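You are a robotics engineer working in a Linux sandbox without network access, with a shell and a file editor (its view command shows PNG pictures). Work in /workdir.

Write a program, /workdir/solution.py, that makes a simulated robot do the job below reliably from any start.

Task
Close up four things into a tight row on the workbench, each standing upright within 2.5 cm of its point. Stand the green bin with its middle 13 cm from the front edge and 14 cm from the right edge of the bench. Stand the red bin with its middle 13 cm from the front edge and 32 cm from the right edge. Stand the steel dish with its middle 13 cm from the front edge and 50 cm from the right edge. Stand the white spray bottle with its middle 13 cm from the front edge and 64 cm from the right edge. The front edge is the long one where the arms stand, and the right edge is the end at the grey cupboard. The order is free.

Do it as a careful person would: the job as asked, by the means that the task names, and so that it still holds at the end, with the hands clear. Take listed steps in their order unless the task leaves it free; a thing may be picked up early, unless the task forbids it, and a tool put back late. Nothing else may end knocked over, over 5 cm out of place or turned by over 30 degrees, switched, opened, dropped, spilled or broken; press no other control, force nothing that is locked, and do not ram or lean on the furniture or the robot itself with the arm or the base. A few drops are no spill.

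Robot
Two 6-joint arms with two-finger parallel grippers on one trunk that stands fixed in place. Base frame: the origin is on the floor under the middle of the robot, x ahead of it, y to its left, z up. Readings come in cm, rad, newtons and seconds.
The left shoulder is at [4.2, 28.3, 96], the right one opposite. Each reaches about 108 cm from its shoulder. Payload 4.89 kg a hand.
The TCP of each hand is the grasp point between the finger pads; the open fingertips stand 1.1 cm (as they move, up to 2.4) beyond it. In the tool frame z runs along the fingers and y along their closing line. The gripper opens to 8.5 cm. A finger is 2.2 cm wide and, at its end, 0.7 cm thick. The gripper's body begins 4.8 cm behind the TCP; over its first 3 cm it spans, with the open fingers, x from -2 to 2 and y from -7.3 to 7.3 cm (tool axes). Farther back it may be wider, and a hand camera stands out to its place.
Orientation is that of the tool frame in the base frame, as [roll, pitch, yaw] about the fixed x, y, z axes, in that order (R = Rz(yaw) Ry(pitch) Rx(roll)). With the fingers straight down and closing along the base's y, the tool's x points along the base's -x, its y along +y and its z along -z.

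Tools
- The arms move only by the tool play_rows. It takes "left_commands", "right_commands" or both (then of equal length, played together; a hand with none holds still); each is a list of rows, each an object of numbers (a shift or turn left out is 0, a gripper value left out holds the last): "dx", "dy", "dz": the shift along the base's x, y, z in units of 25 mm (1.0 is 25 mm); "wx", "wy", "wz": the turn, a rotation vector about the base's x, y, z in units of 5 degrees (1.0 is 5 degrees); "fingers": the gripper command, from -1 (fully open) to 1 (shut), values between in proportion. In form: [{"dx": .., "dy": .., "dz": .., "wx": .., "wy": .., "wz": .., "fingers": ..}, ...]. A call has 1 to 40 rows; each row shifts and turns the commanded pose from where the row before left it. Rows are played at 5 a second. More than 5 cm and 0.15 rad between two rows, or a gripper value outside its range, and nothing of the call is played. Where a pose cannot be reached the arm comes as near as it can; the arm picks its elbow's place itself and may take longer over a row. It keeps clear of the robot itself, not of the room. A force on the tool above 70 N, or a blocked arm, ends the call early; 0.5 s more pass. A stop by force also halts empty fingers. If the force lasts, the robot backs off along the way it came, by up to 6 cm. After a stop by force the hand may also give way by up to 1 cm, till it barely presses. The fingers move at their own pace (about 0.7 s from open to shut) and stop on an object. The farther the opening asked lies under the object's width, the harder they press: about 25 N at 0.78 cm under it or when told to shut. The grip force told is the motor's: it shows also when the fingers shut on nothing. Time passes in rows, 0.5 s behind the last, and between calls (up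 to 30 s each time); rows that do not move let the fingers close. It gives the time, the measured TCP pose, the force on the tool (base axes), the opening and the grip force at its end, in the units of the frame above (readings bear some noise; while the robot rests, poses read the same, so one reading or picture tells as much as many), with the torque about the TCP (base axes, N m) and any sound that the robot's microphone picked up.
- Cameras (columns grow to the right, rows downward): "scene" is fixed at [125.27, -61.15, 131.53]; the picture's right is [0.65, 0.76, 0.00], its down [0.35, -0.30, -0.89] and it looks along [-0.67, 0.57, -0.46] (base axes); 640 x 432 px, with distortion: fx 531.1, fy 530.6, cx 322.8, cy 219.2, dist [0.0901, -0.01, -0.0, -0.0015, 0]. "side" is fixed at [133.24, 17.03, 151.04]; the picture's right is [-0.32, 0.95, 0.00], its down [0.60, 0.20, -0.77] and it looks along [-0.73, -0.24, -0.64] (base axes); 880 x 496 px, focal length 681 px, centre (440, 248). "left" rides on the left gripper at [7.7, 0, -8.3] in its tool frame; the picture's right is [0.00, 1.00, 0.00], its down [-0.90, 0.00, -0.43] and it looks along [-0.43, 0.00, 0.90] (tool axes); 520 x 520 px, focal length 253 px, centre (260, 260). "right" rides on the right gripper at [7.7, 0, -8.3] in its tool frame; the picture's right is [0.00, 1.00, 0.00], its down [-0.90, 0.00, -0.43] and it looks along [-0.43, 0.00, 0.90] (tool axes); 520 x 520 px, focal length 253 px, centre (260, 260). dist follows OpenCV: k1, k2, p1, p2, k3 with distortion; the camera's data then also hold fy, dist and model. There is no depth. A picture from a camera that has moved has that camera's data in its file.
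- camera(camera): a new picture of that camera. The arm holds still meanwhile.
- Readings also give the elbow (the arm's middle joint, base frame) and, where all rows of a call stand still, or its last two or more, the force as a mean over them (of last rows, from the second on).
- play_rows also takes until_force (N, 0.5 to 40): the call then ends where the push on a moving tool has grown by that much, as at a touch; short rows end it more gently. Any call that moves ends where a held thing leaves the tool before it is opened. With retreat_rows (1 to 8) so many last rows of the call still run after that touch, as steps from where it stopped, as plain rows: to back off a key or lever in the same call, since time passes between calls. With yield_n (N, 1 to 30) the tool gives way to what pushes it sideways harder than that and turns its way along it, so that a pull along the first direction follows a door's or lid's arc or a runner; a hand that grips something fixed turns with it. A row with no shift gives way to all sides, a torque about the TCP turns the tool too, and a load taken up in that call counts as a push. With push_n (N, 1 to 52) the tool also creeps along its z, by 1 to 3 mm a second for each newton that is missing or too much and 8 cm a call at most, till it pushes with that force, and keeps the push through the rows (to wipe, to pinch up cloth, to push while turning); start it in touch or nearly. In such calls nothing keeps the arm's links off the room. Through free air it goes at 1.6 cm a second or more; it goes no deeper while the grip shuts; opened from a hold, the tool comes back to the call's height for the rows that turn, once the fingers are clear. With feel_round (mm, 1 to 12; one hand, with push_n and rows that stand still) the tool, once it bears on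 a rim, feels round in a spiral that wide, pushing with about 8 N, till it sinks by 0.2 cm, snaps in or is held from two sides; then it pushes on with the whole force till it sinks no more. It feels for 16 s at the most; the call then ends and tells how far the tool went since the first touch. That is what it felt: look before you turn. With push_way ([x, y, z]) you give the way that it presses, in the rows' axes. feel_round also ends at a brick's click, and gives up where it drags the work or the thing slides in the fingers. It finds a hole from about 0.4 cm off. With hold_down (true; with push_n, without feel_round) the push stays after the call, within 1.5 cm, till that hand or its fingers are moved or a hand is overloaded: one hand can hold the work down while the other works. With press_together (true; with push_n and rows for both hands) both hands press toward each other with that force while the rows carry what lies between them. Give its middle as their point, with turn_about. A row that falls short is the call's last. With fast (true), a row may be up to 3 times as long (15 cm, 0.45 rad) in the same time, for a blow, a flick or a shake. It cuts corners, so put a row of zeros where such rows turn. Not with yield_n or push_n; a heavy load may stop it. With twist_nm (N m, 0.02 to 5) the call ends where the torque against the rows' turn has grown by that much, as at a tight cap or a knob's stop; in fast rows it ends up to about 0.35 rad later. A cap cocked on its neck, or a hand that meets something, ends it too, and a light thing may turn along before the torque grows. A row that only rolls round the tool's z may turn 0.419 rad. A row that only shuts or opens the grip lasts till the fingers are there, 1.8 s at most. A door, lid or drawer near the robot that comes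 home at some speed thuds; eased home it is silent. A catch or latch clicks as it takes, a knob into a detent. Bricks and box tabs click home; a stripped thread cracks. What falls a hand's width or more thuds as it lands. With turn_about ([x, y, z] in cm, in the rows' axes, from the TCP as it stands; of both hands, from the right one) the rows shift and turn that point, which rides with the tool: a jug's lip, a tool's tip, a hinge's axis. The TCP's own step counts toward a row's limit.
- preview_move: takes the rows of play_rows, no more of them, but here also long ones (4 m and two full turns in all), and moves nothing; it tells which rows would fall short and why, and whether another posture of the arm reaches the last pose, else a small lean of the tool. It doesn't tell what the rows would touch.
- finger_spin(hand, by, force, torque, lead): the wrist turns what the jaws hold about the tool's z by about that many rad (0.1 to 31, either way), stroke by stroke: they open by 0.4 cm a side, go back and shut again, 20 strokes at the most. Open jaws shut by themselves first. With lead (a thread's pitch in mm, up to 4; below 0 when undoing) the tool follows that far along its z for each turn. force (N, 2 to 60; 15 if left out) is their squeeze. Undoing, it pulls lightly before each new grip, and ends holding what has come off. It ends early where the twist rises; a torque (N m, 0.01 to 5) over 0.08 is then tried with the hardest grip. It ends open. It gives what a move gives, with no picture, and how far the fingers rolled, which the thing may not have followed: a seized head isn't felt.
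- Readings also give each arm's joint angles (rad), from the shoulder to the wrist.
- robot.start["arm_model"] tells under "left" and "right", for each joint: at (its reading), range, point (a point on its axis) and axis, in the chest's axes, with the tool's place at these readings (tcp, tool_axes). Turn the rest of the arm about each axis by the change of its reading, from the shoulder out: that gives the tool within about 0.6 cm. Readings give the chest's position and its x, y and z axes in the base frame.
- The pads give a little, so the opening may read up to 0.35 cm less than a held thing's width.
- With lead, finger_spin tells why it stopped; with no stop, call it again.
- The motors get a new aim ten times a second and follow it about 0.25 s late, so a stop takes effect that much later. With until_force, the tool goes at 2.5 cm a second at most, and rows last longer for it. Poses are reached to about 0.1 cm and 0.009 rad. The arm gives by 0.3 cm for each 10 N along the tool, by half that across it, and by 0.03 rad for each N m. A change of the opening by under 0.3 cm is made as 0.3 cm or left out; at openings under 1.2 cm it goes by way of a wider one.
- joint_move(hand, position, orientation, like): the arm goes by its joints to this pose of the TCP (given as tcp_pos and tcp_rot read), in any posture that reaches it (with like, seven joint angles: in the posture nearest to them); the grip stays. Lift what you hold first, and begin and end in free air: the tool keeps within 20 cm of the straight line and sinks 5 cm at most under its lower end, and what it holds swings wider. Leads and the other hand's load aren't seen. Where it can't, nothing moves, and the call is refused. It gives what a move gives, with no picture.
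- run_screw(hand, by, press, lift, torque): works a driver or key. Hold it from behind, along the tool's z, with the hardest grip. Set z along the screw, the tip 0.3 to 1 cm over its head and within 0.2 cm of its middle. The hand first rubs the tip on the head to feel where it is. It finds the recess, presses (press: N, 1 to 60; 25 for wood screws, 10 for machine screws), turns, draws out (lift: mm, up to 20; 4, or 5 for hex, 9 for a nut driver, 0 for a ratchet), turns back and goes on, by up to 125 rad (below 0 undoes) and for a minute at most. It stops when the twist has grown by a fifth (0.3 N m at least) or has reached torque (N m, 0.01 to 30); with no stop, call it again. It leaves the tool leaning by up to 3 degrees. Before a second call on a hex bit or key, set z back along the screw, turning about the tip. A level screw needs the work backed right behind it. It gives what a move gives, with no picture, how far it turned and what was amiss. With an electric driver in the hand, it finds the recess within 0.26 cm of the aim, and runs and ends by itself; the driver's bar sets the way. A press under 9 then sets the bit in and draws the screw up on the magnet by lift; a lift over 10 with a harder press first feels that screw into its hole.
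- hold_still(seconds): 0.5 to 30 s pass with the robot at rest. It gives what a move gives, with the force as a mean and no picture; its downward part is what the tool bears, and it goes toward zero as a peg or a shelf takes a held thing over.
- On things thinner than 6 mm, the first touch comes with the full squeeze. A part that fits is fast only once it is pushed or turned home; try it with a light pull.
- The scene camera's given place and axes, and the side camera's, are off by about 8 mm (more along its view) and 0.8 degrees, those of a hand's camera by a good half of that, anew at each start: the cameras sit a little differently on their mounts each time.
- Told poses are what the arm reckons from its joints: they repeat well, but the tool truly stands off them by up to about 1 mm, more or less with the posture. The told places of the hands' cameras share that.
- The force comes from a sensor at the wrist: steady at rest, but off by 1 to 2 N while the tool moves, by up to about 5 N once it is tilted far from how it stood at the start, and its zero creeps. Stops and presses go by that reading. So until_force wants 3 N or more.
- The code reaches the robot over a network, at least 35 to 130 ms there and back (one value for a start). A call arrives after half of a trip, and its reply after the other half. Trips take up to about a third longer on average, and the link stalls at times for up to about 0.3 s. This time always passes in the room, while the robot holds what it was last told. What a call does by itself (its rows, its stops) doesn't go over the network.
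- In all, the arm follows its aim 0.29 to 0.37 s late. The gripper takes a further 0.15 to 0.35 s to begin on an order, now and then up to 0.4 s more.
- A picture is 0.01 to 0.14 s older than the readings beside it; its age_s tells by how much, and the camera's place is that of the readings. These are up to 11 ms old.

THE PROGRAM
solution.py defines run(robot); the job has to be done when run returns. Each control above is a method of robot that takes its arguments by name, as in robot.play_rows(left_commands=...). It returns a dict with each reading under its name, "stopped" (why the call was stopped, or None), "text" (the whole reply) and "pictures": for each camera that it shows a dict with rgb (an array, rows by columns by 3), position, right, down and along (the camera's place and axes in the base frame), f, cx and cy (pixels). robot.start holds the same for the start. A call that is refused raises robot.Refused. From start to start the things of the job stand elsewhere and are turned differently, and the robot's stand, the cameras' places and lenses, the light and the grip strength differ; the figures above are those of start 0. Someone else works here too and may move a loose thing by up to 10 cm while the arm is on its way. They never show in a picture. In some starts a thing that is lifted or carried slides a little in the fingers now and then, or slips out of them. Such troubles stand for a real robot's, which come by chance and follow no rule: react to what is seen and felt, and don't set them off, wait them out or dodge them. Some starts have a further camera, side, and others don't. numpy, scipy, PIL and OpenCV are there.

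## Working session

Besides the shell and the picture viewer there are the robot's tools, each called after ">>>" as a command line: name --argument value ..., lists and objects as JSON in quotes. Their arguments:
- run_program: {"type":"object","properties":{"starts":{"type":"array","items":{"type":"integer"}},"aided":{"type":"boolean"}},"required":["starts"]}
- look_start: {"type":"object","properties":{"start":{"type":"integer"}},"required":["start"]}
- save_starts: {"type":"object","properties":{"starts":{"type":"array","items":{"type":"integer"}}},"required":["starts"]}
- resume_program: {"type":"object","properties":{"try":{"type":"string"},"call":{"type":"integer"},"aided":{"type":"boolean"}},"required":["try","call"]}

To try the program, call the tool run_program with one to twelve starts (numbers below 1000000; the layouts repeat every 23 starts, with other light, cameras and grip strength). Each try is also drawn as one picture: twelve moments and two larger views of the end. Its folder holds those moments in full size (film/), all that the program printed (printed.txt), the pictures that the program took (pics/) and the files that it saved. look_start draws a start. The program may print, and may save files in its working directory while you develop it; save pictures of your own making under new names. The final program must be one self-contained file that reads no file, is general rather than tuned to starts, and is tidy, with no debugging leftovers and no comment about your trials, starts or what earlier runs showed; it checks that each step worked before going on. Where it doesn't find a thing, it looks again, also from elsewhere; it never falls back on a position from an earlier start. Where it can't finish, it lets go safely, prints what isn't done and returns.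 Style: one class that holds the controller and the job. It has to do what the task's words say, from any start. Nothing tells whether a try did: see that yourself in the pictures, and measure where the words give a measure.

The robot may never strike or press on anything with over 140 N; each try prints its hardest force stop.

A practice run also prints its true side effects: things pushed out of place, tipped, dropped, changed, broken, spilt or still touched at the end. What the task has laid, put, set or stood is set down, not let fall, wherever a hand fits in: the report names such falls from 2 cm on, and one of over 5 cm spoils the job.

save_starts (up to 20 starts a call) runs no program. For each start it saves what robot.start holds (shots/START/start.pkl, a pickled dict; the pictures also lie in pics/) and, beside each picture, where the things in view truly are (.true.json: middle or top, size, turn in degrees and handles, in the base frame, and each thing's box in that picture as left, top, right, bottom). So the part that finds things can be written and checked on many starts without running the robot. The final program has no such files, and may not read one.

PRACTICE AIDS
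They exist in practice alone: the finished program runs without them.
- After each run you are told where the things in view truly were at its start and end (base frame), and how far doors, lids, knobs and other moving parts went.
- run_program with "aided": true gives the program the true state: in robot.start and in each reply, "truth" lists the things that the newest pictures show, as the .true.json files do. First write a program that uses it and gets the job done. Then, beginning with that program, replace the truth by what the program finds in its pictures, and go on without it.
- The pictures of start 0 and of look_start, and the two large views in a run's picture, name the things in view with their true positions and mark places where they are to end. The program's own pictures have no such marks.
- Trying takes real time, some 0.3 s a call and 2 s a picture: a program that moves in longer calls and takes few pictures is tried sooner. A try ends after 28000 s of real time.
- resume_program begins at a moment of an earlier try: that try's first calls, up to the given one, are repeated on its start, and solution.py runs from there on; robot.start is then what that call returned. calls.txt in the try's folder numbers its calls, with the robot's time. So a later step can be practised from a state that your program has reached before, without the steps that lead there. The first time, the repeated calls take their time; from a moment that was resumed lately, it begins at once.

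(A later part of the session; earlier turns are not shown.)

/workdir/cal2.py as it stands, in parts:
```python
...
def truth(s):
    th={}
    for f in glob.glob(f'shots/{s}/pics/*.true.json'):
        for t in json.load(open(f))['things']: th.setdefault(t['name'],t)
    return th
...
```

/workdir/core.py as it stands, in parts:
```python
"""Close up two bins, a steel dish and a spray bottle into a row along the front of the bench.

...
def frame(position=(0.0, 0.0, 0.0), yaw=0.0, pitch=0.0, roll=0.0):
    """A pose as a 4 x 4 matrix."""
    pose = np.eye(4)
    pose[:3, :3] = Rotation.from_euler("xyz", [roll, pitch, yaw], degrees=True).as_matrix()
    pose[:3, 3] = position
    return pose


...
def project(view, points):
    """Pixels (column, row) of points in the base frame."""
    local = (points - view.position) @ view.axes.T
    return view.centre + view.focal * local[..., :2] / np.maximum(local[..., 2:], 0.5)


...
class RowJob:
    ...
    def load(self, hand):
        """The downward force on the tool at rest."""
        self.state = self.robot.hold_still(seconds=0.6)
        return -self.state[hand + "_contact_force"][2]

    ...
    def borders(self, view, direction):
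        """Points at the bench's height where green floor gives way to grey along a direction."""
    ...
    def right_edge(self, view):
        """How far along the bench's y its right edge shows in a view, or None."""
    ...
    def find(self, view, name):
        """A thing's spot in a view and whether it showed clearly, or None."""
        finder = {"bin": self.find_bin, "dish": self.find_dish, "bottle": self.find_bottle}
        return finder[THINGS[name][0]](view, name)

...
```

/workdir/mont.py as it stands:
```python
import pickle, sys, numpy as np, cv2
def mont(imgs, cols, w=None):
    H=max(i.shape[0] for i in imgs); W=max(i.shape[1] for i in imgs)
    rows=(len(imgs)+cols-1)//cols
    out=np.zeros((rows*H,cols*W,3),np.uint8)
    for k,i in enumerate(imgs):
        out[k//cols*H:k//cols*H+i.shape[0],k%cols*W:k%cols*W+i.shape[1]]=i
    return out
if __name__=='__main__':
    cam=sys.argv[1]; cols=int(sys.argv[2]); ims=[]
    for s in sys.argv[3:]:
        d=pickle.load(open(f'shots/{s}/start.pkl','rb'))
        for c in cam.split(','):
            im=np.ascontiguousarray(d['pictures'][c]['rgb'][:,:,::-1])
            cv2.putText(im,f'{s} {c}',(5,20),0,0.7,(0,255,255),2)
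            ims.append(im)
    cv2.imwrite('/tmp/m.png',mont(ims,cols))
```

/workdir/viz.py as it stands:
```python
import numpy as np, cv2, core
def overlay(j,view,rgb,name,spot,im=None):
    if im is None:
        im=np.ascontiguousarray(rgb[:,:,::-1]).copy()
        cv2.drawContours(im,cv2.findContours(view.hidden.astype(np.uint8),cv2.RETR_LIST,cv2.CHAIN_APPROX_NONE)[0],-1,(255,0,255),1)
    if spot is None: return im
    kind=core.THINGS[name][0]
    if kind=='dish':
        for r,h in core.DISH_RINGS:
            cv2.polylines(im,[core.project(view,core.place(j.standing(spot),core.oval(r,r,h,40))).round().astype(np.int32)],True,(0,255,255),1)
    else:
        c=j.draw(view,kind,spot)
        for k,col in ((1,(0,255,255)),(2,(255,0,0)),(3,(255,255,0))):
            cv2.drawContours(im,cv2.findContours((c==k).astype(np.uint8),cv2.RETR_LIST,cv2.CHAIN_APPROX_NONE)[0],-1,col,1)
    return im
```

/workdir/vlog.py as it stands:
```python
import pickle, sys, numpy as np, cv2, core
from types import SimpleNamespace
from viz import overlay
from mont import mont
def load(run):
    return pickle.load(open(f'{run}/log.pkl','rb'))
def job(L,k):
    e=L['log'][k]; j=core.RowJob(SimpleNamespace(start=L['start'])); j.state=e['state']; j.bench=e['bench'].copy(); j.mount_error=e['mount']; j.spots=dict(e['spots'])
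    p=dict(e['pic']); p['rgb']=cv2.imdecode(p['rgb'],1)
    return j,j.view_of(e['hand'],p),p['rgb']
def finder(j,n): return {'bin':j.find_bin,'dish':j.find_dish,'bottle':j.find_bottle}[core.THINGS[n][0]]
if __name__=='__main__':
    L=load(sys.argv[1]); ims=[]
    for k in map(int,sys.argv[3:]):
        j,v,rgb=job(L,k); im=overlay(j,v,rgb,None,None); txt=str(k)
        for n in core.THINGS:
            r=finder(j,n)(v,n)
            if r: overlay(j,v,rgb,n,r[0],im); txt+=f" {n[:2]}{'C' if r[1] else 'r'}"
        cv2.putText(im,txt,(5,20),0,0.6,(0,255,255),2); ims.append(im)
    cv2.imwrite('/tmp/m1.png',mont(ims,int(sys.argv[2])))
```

>>> resume_program --try "010_start19" --call 60 --aided true

```text
start 19: the program ran to its end; ended at 113 s after 3 calls; force stops 0; side effects: none; picture: runs/011_start19/film.png
truly, at the start (base frame, cm): green parts bin middle [70.6, -39.5, 84.2], turned -90.0 degrees; workbench middle [95.8, 84.2, 39.0], turned -90.0 degrees; red parts bin middle [68.7, -8.0, 84.2], turned -90.0 degrees; steel parts dish middle [76.5, 16.2, 80.1], turned -3.0 degrees; cleaner spray middle [69.1, 37.3, 91.5], turned 0.0 degrees; cleaner spray trigger middle [65.4, 37.3, 100.5], turned to -0.0 degrees (shut 0.0, open 20.0); tester power switch middle [92.0, -43.0, 83.8], slid to 0.0 (shut 0.0, open 1.8); test key middle [93.0, -38.5, 83.5], slid to -0.0 (shut 0.0, open 0.4)
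truly, at the end (base frame, cm): green parts bin middle [73.0, -47.3, 84.3], turned -90.0 degrees; workbench middle [95.8, 84.2, 39.0], turned -90.0 degrees; red parts bin middle [73.0, -29.4, 84.3], turned -91.0 degrees; steel parts dish middle [76.5, 16.2, 80.1], turned -3.0 degrees; cleaner spray middle [69.1, 37.2, 91.5], turned 0.0 degrees; lead wire middle [87.9, 27.4, 78.2]; lead wire middle [90.9, 30.7, 78.2]; lead wire middle [94.5, 26.7, 78.2]; cleaner spray trigger middle [65.4, 37.2, 100.5], turned to -0.0 degrees (shut 0.0, open 20.0); lead wire middle [98.2, 31.9, 78.2]; thermostat middle [92.3, 7.4, 78.9], turned 7.0 degrees; thermostat middle [88.5, 4.1, 78.9], turned 2.0 degrees; lead wire middle [103.1, 28.3, 78.2]; thermostat middle [99.3, 8.6, 78.9], turned 9.0 degrees; thermostat middle [95.9, 3.4, 78.9], turned 1.0 degrees; sleeve offcut middle [108.5, 29.0, 78.2], turned -102.0 degrees
truly, parts that move: cleaner spray trigger turns from 0 (shut) to 20 (open) degrees: -0 at the start, -0 to -0 on the way, -0 at the end; tester power switch slides from 0 (shut) to 18 (open) mm: 0 at the start, 0 to 0 on the way, 0 at the end; test key slides from 0 (shut) to 4 (open) mm: -0 at the start, -0 to -0 on the way, -0 at the end; counting scale tare button slides from 0 (shut) to 2 (open) mm: -0 at the start, -0 to -0 on the way, -0 at the end; probe arm turns from -3 (shut) to 100 (open) degrees: 100 at the start, 100 to 100 on the way, 100 at the end
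time: 112.1
left_tcp_pos: [77.56, 24.29, 87.17]
left_tcp_rot: [-2.796, 0.026, -3.141]
left_contact_force: [0.0, 0.3, -0.1]
left_ft_torque: [-0.04, -0.04, -0.01]
left_gripper_width: 4.52
left_grasp_force: 0.0
left_joint angles: [-0.056, 0.668, 0.0, 1.422, 2.096, 1.223, -0.059]
left_elbow: [32.3, 42.8, 129.41]
right_tcp_pos: [47.95, -47.93, 115.9]
right_tcp_rot: [3.14, 0.0, -3.142]
right_contact_force: [-0.4, -0.1, 0.0]
right_ft_torque: [0.04, -0.06, 0.0]
right_gripper_width: 8.47
right_grasp_force: 0.1
right_joint angles: [-0.463, -0.211, 0.0, 1.717, 1.504, 1.569, -0.463]
right_elbow: [-1.7, -37.41, 137.59]
left joints allow a turn about the tool's z of: [2.967, -2.967]
the left forearm leant on something, up to 78 N
chest position: [-0.0, -0.0, 95.99]
chest axes: [[1.0, 0.0, 0.0], [0.0, 1.0, 0.0], [0.0, 0.0, 1.0]]
hardest press of base, trunk or arm so far: 76 N
stops so far: 1
stopped in row 5 (left hand): the arm was blocked (forearm on something outside); the commanded pose is now the measured one
```

```bash
cd /workdir && ls runs/011_start19/pics; grep -E "view|BENCH" runs/010_start19/dev.txt | cut -c1-160 | head -16; python3 vlog.py runs/010_start19 3 7 8 9 13 17 18; python3 - <<'EOF'
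import cv2,glob
from mont import mont
ims=[cv2.imread(f) for f in sorted(glob.glob('/workdir/runs/011_start19/pics/*.png'))[-3:]]
cv2.imwrite('/tmp/m2.png',mont([cv2.resize(i,(int(i.shape[1]*500/i.shape[0]),500)) for i in ims][:1],1))
EOF
```

```text
078_scene.json
078_scene.png
079_side.json
079_side.png
080_right.json
080_right.png
BENCH [ 60.17 -61.26  77.84] -0.26 {'left': [-0.08, 0.27, 0.5], 'right': [-0.12, 0.35, 0.23]}
view 7 right t=15.0: green [ 70.6 -39.7  -0.3]; red b [68.9 -8.5  0.1]
view 8 right t=18.5: green [ 70.7 -39.9  -0.3]; red b [68.9 -8.3 -0.1]; steel [76.9 16.   0. ]
BENCH [ 60.16 -61.27  77.84] -0.14 {'left': [-0.08, 0.27, 0.5], 'right': [-0.12, 0.35, 0.23]}
view 9 right t=22.0: green [ 70.8 -39.7  -0. ]
view 10 check green bin: True [-0.3  0.2  0.1] 
view 11 check green bin: True [-0.2  0.2  0.3] 
view 12 right t=53.7: green [ 73.1 -47.5  -1.2]
view 13 right t=57.8: red b [68.8 -8.2 -0.2]; steel [77.1 16.2  0. ]
view 14 check red bin: True [-0.2  0.2 -0. ] 
view 15 check red bin: True [-0.2  0.3  0.6] 
view 16 right t=95.4: green [ 73.1 -47.4  -1. ]; red b [ 73.1 -29.7  -0.3]
view 17 left t=102.9: steel [77. 16.  0.]
view 18 check steel dish: True [-0.5  0.2  0. ] (0.49, 0.46)
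view 19 left t=118.7: steel [77. 16.  0.]
view 20 check steel dish: True [-0.6  0.2  0. ] (0.5, 0.46)
```

View /tmp/m1.png

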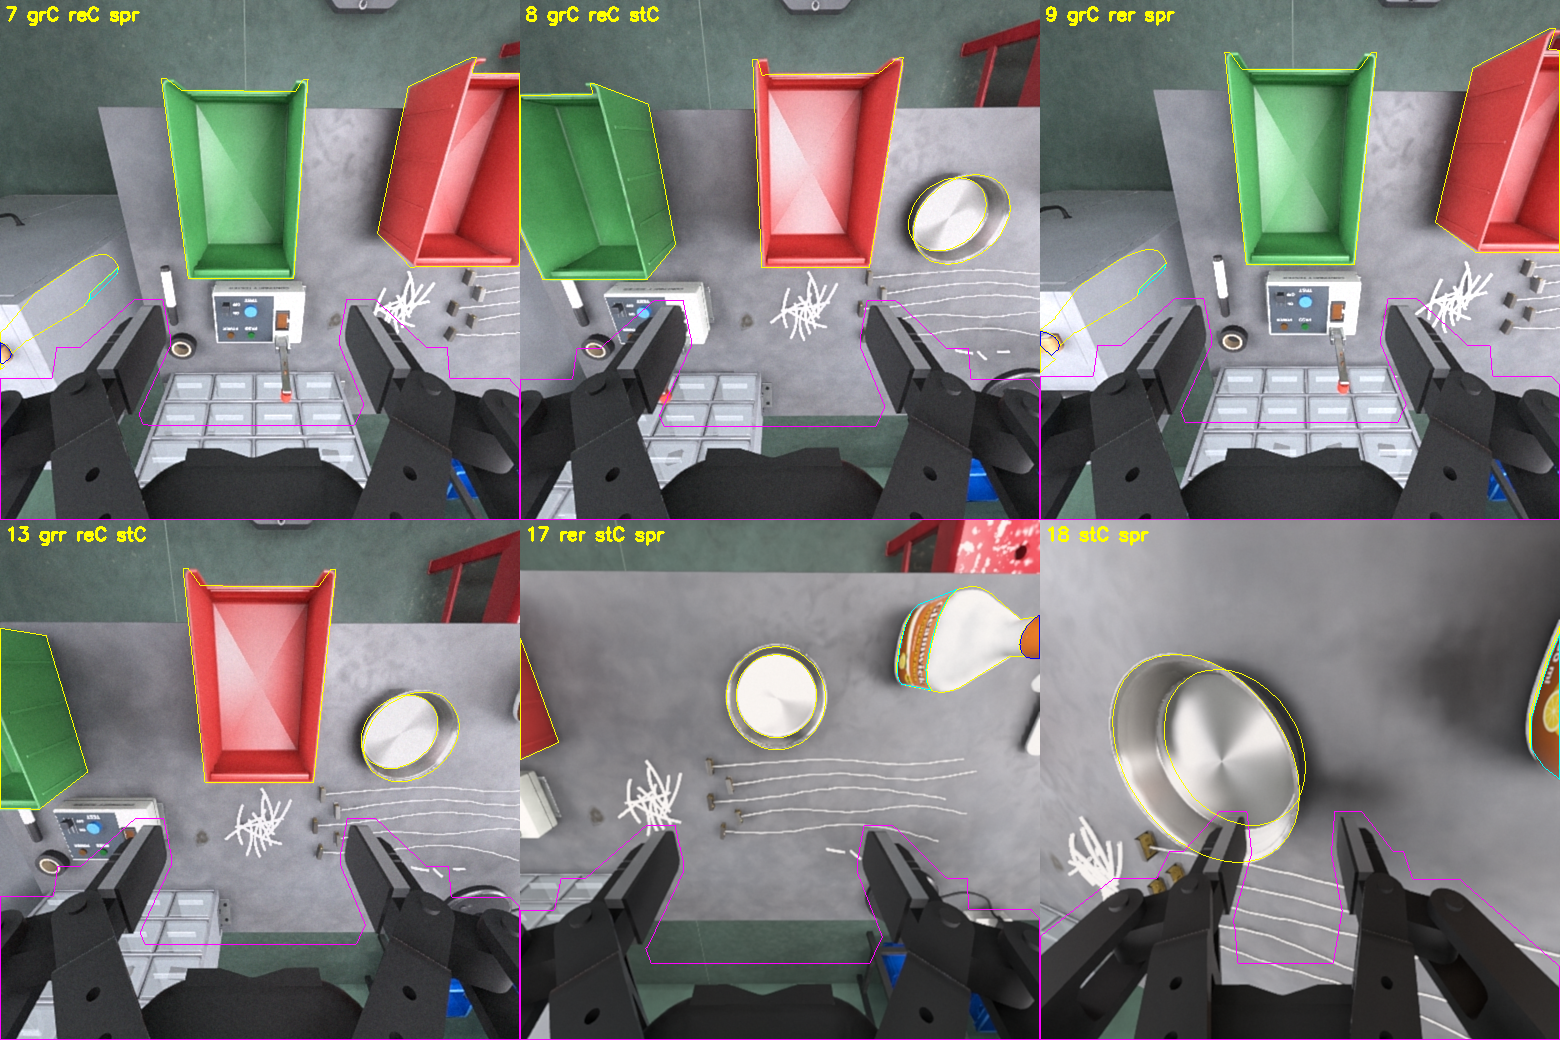

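View /tmp/m2.png

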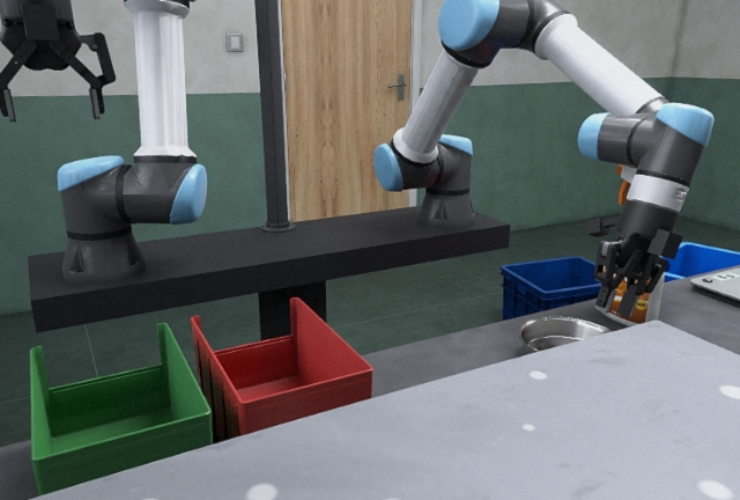

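```bash
cd /workdir && python3 - <<'EOF'
import vlog, numpy as np, core, cv2
from core import *
from mont import mont
from viz import overlay
L=vlog.load('runs/010_start13'); ims=[]
for k in (2,3,4,5,6):
    j,v,rgb=vlog.job(L,k); im=np.ascontiguousarray(rgb[...,::-1]).copy()
    for d,col in (((1,0),(0,0,255)),((0,1),(255,0,0))):
        p,w=j.borders(v,np.array(d,float))
        for q in project(v,np.c_[p,np.full(len(p),j.bench[2,3])]).round().astype(int): im[q[1],q[0]]=col
        if d[0]:
            h,b=np.histogram(p[:,0],np.arange(30,100,1.0),weights=w); print(k, [(b[i],round(h[i],1)) for i in np.argsort(-h)[:5]])
    ims.append(im)
j,v,rgb=vlog.job(L,9); r=j.find(v,'spray bottle'); print(r,j.dbg); ims.append(overlay(j,v,rgb,'spray bottle',r and r[0]))
cv2.imwrite('/tmp/m1.png',mont(ims,3))
EOF
```

```text
2 [(np.float64(53.0), np.float32(22.2)), (np.float64(54.0), np.float32(7.2)), (np.float64(52.0), np.float32(2.7)), (np.float64(50.0), np.float32(1.9)), (np.float64(51.0), np.float32(1.7))]
3 [(np.float64(54.0), np.float32(7.4)), (np.float64(64.0), np.float32(7.3)), (np.float64(65.0), np.float32(2.4)), (np.float64(53.0), np.float32(2.0)), (np.float64(66.0), np.float32(1.5))]
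4 [(np.float64(54.0), np.float32(7.2)), (np.float64(67.0), np.float32(5.5)), (np.float64(52.0), np.float32(2.0)), (np.float64(66.0), np.float32(1.9)), (np.float64(55.0), np.float32(1.3))]
5 [(np.float64(67.0), np.float32(10.6)), (np.float64(54.0), np.float32(5.2)), (np.float64(55.0), np.float32(2.2)), (np.float64(68.0), np.float32(2.0)), (np.float64(69.0), np.float32(1.9))]
6 [(np.float64(54.0), np.float32(6.7)), (np.float64(67.0), np.float32(6.4)), (np.float64(52.0), np.float32(2.3)), (np.float64(66.0), np.float32(1.9)), (np.float64(55.0), np.float32(1.4))]
(array([ 70.39386302,  17.88680283, -61.95258549]), np.True_) [8939.0, 0.84, 0.77, 1604.0, 0.79, 93.0, 0.0]
```

View /tmp/m1.png

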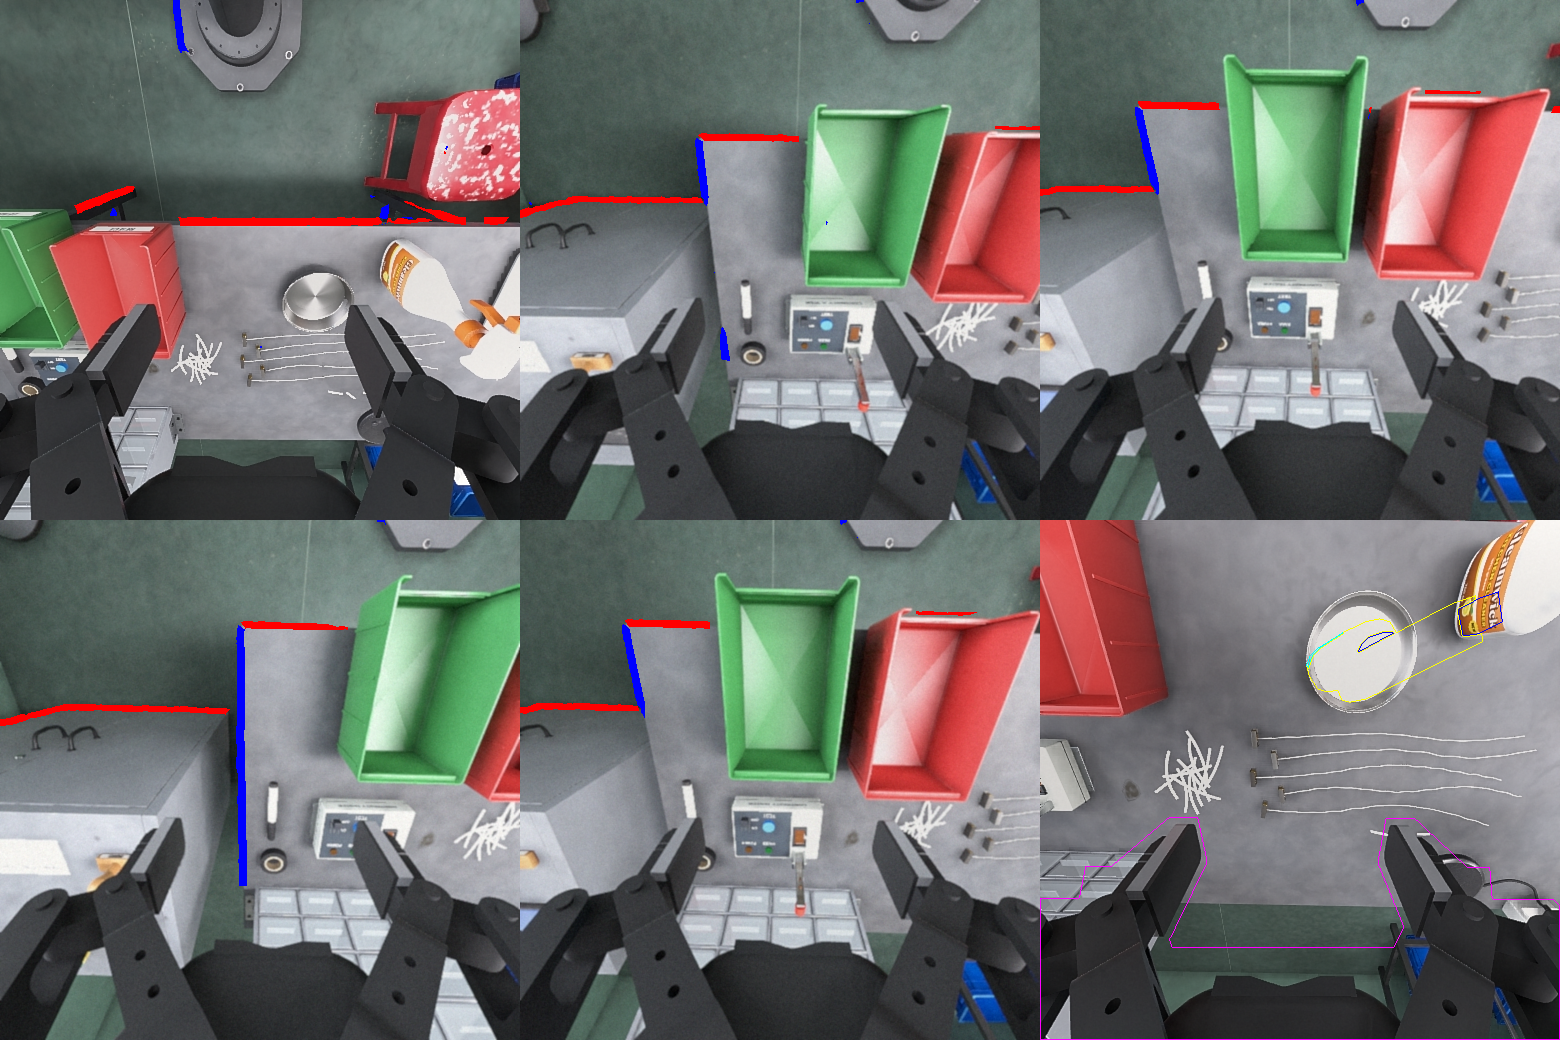

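```bash
cd /workdir && cat > hchk.py <<'EOF'
import vlog, numpy as np, core, cv2, glob, re
from core import *
from cal2 import truth
np.set_printoptions(precision=2, suppress=True, linewidth=150)
for run in sorted(glob.glob('runs/008_*')+glob.glob('runs/010_*')):
    s=int(run.split('start')[1]); b=truth(s)['workbench']['centre']; fr,ri=b[0]-35.75,b[1]-145.25
    L=vlog.load(run); out=[]
    for k in (4,5,6,7):
        j,v,rgb=vlog.job(L,k); est=j.bench.copy(); j.bench=frame((fr,ri,78))
        e=j.right_edge(v); out.append(f"eye {v.position[1]-ri:5.1f} e={np.nan if e is None else e:5.2f}")
        if k==5: yaw5=np.degrees(np.arctan2(est[1,0],est[0,0]))
    print(run[5:], ' | '.join(out), 'z', round(est[2,3],2), 'yaw', round(yaw5,2), j.mount_error['right'])
EOF
python3 hchk.py
```

```text
008_start1 eye  21.1 e=-0.16 | eye   2.8 e=-0.23 | eye  23.9 e=-0.18 | eye  23.9 e=-0.15 z 77.89 yaw 0.45 [0.35 0.23 0.72]
008_start10 eye  20.8 e=-0.01 | eye   2.8 e=-0.08 | eye  23.8 e=-0.02 | eye  23.8 e= 0.04 z 77.87 yaw 0.21 [-0.5  -0.04  0.27]
008_start2 eye  16.5 e= 0.05 | eye   3.4 e= 0.05 | eye  24.5 e= 0.16 | eye  24.4 e= 0.14 z 77.78 yaw 0.2 [0.   0.5  0.81]
008_start3 eye  21.1 e=-0.03 | eye   2.7 e=-0.15 | eye  24.0 e=-0.01 | eye  23.6 e=-0.06 z 77.7 yaw 0.73 [0.05 0.04 0.57]
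008_start4 eye  21.1 e= 0.13 | eye   3.3 e= 0.07 | eye  24.3 e= 0.14 | eye  24.1 e= 0.11 z 77.84 yaw 0.37 [-0.35  0.27  0.88]
008_start5 eye  20.9 e=-0.01 | eye   2.9 e=-0.21 | eye  23.9 e= 0.04 | eye  23.6 e= 0.06 z 77.46 yaw -0.51 [0.07 0.04 0.04]
008_start6 eye  15.8 e=-0.52 | eye   2.4 e=-0.48 | eye  23.4 e=-0.53 | eye  23.5 e=-0.56 z 78.13 yaw 0.07 [-0.5   0.07  0.42]
008_start7 eye  15.5 e=-0.28 | eye   2.1 e=-0.34 | eye  23.3 e=-0.27 | eye  23.1 e=-0.25 z 77.86 yaw 0.21 [-0.54 -0.46  1.66]
008_start8 eye  21.2 e= 0.07 | eye   3.3 e=-0.04 | eye  24.3 e= 0.08 | eye  24.1 e= 0.09 z 77.75 yaw 0.16 [-0.66  0.35  1.08]
008_start9 eye  21.1 e= 0.11 | eye   3.1 e=-0.00 | eye  24.1 e= 0.20 | eye  24.0 e= 0.10 z 77.59 yaw 0.14 [-0.35  0.19  0.19]
010_start10 eye  20.9 e=-0.00 | eye   2.8 e=-0.11 | eye  23.9 e= 0.01 | eye  23.7 e= 0.01 z 77.74 yaw 0.21 [-0.5  -0.04  0.27]
010_start11 eye  16.6 e=-0.19 | eye   3.3 e=-0.21 | eye  24.4 e=-0.13 | eye  24.3 e=-0.18 z 77.84 yaw 0.92 [-0.35  0.66  0.38]
010_start12 eye  16.2 e=-0.55 | eye   2.8 e=-0.56 | eye  23.9 e=-0.43 | eye  23.8 e=-0.55 z 77.74 yaw -0.64 [-0.15  0.46  0.5 ]
010_start13 eye  25.8 e= 1.06 | eye   3.4 e= 0.59 | eye  24.6 e= 1.05 | eye  23.9 e= 1.12 z 77.01 yaw 0.66 [ 0.12 -0.27 -0.35]
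010_start14 eye  26.4 e=-0.22 | eye   3.0 e=-0.29 | eye  24.2 e=-0.18 | eye  23.9 e=-0.21 z 77.78 yaw 0.35 [0.19 0.46 0.23]
010_start15 eye  21.2 e=-0.05 | eye   3.2 e=-0.16 | eye  24.2 e=-0.06 | eye  23.9 e=-0.08 z 77.79 yaw -0.19 [-0.58  0.31  0.92]
010_start16 eye  26.0 e= 0.24 | eye   3.0 e= 0.05 | eye  24.2 e= 0.26 | eye  23.8 e= 0.24 z 77.54 yaw 0.78 [ 0.15 -0.04 -0.27]
010_start17 eye  20.9 e= 0.16 | eye   2.8 e=-0.00 | eye  23.9 e= 0.19 | eye  23.7 e= 0.12 z 77.59 yaw 0.75 [-0.42 -0.15  0.11]
010_start18 eye  25.9 e=-0.12 | eye   2.7 e=-0.26 | eye  23.9 e=-0.11 | eye  23.5 e=-0.12 z 77.7 yaw 0.25 [ 0.04  0.   -0.46]
010_start19 eye  26.3 e=-0.18 | eye   3.0 e=-0.22 | eye  24.0 e=-0.15 | eye  23.9 e=-0.17 z 77.84 yaw 0.46 [-0.12  0.35  0.23]
010_start2 eye  16.4 e= 0.06 | eye   3.4 e= 0.06 | eye  24.4 e= 0.14 | eye  24.4 e= 0.16 z 77.83 yaw 0.21 [0.   0.5  0.81]
010_start6 eye  15.9 e=-0.53 | eye   2.4 e=-0.49 | eye  23.4 e=-0.53 | eye  23.4 e=-0.56 z 78.1 yaw 0.07 [-0.5   0.07  0.42]
```

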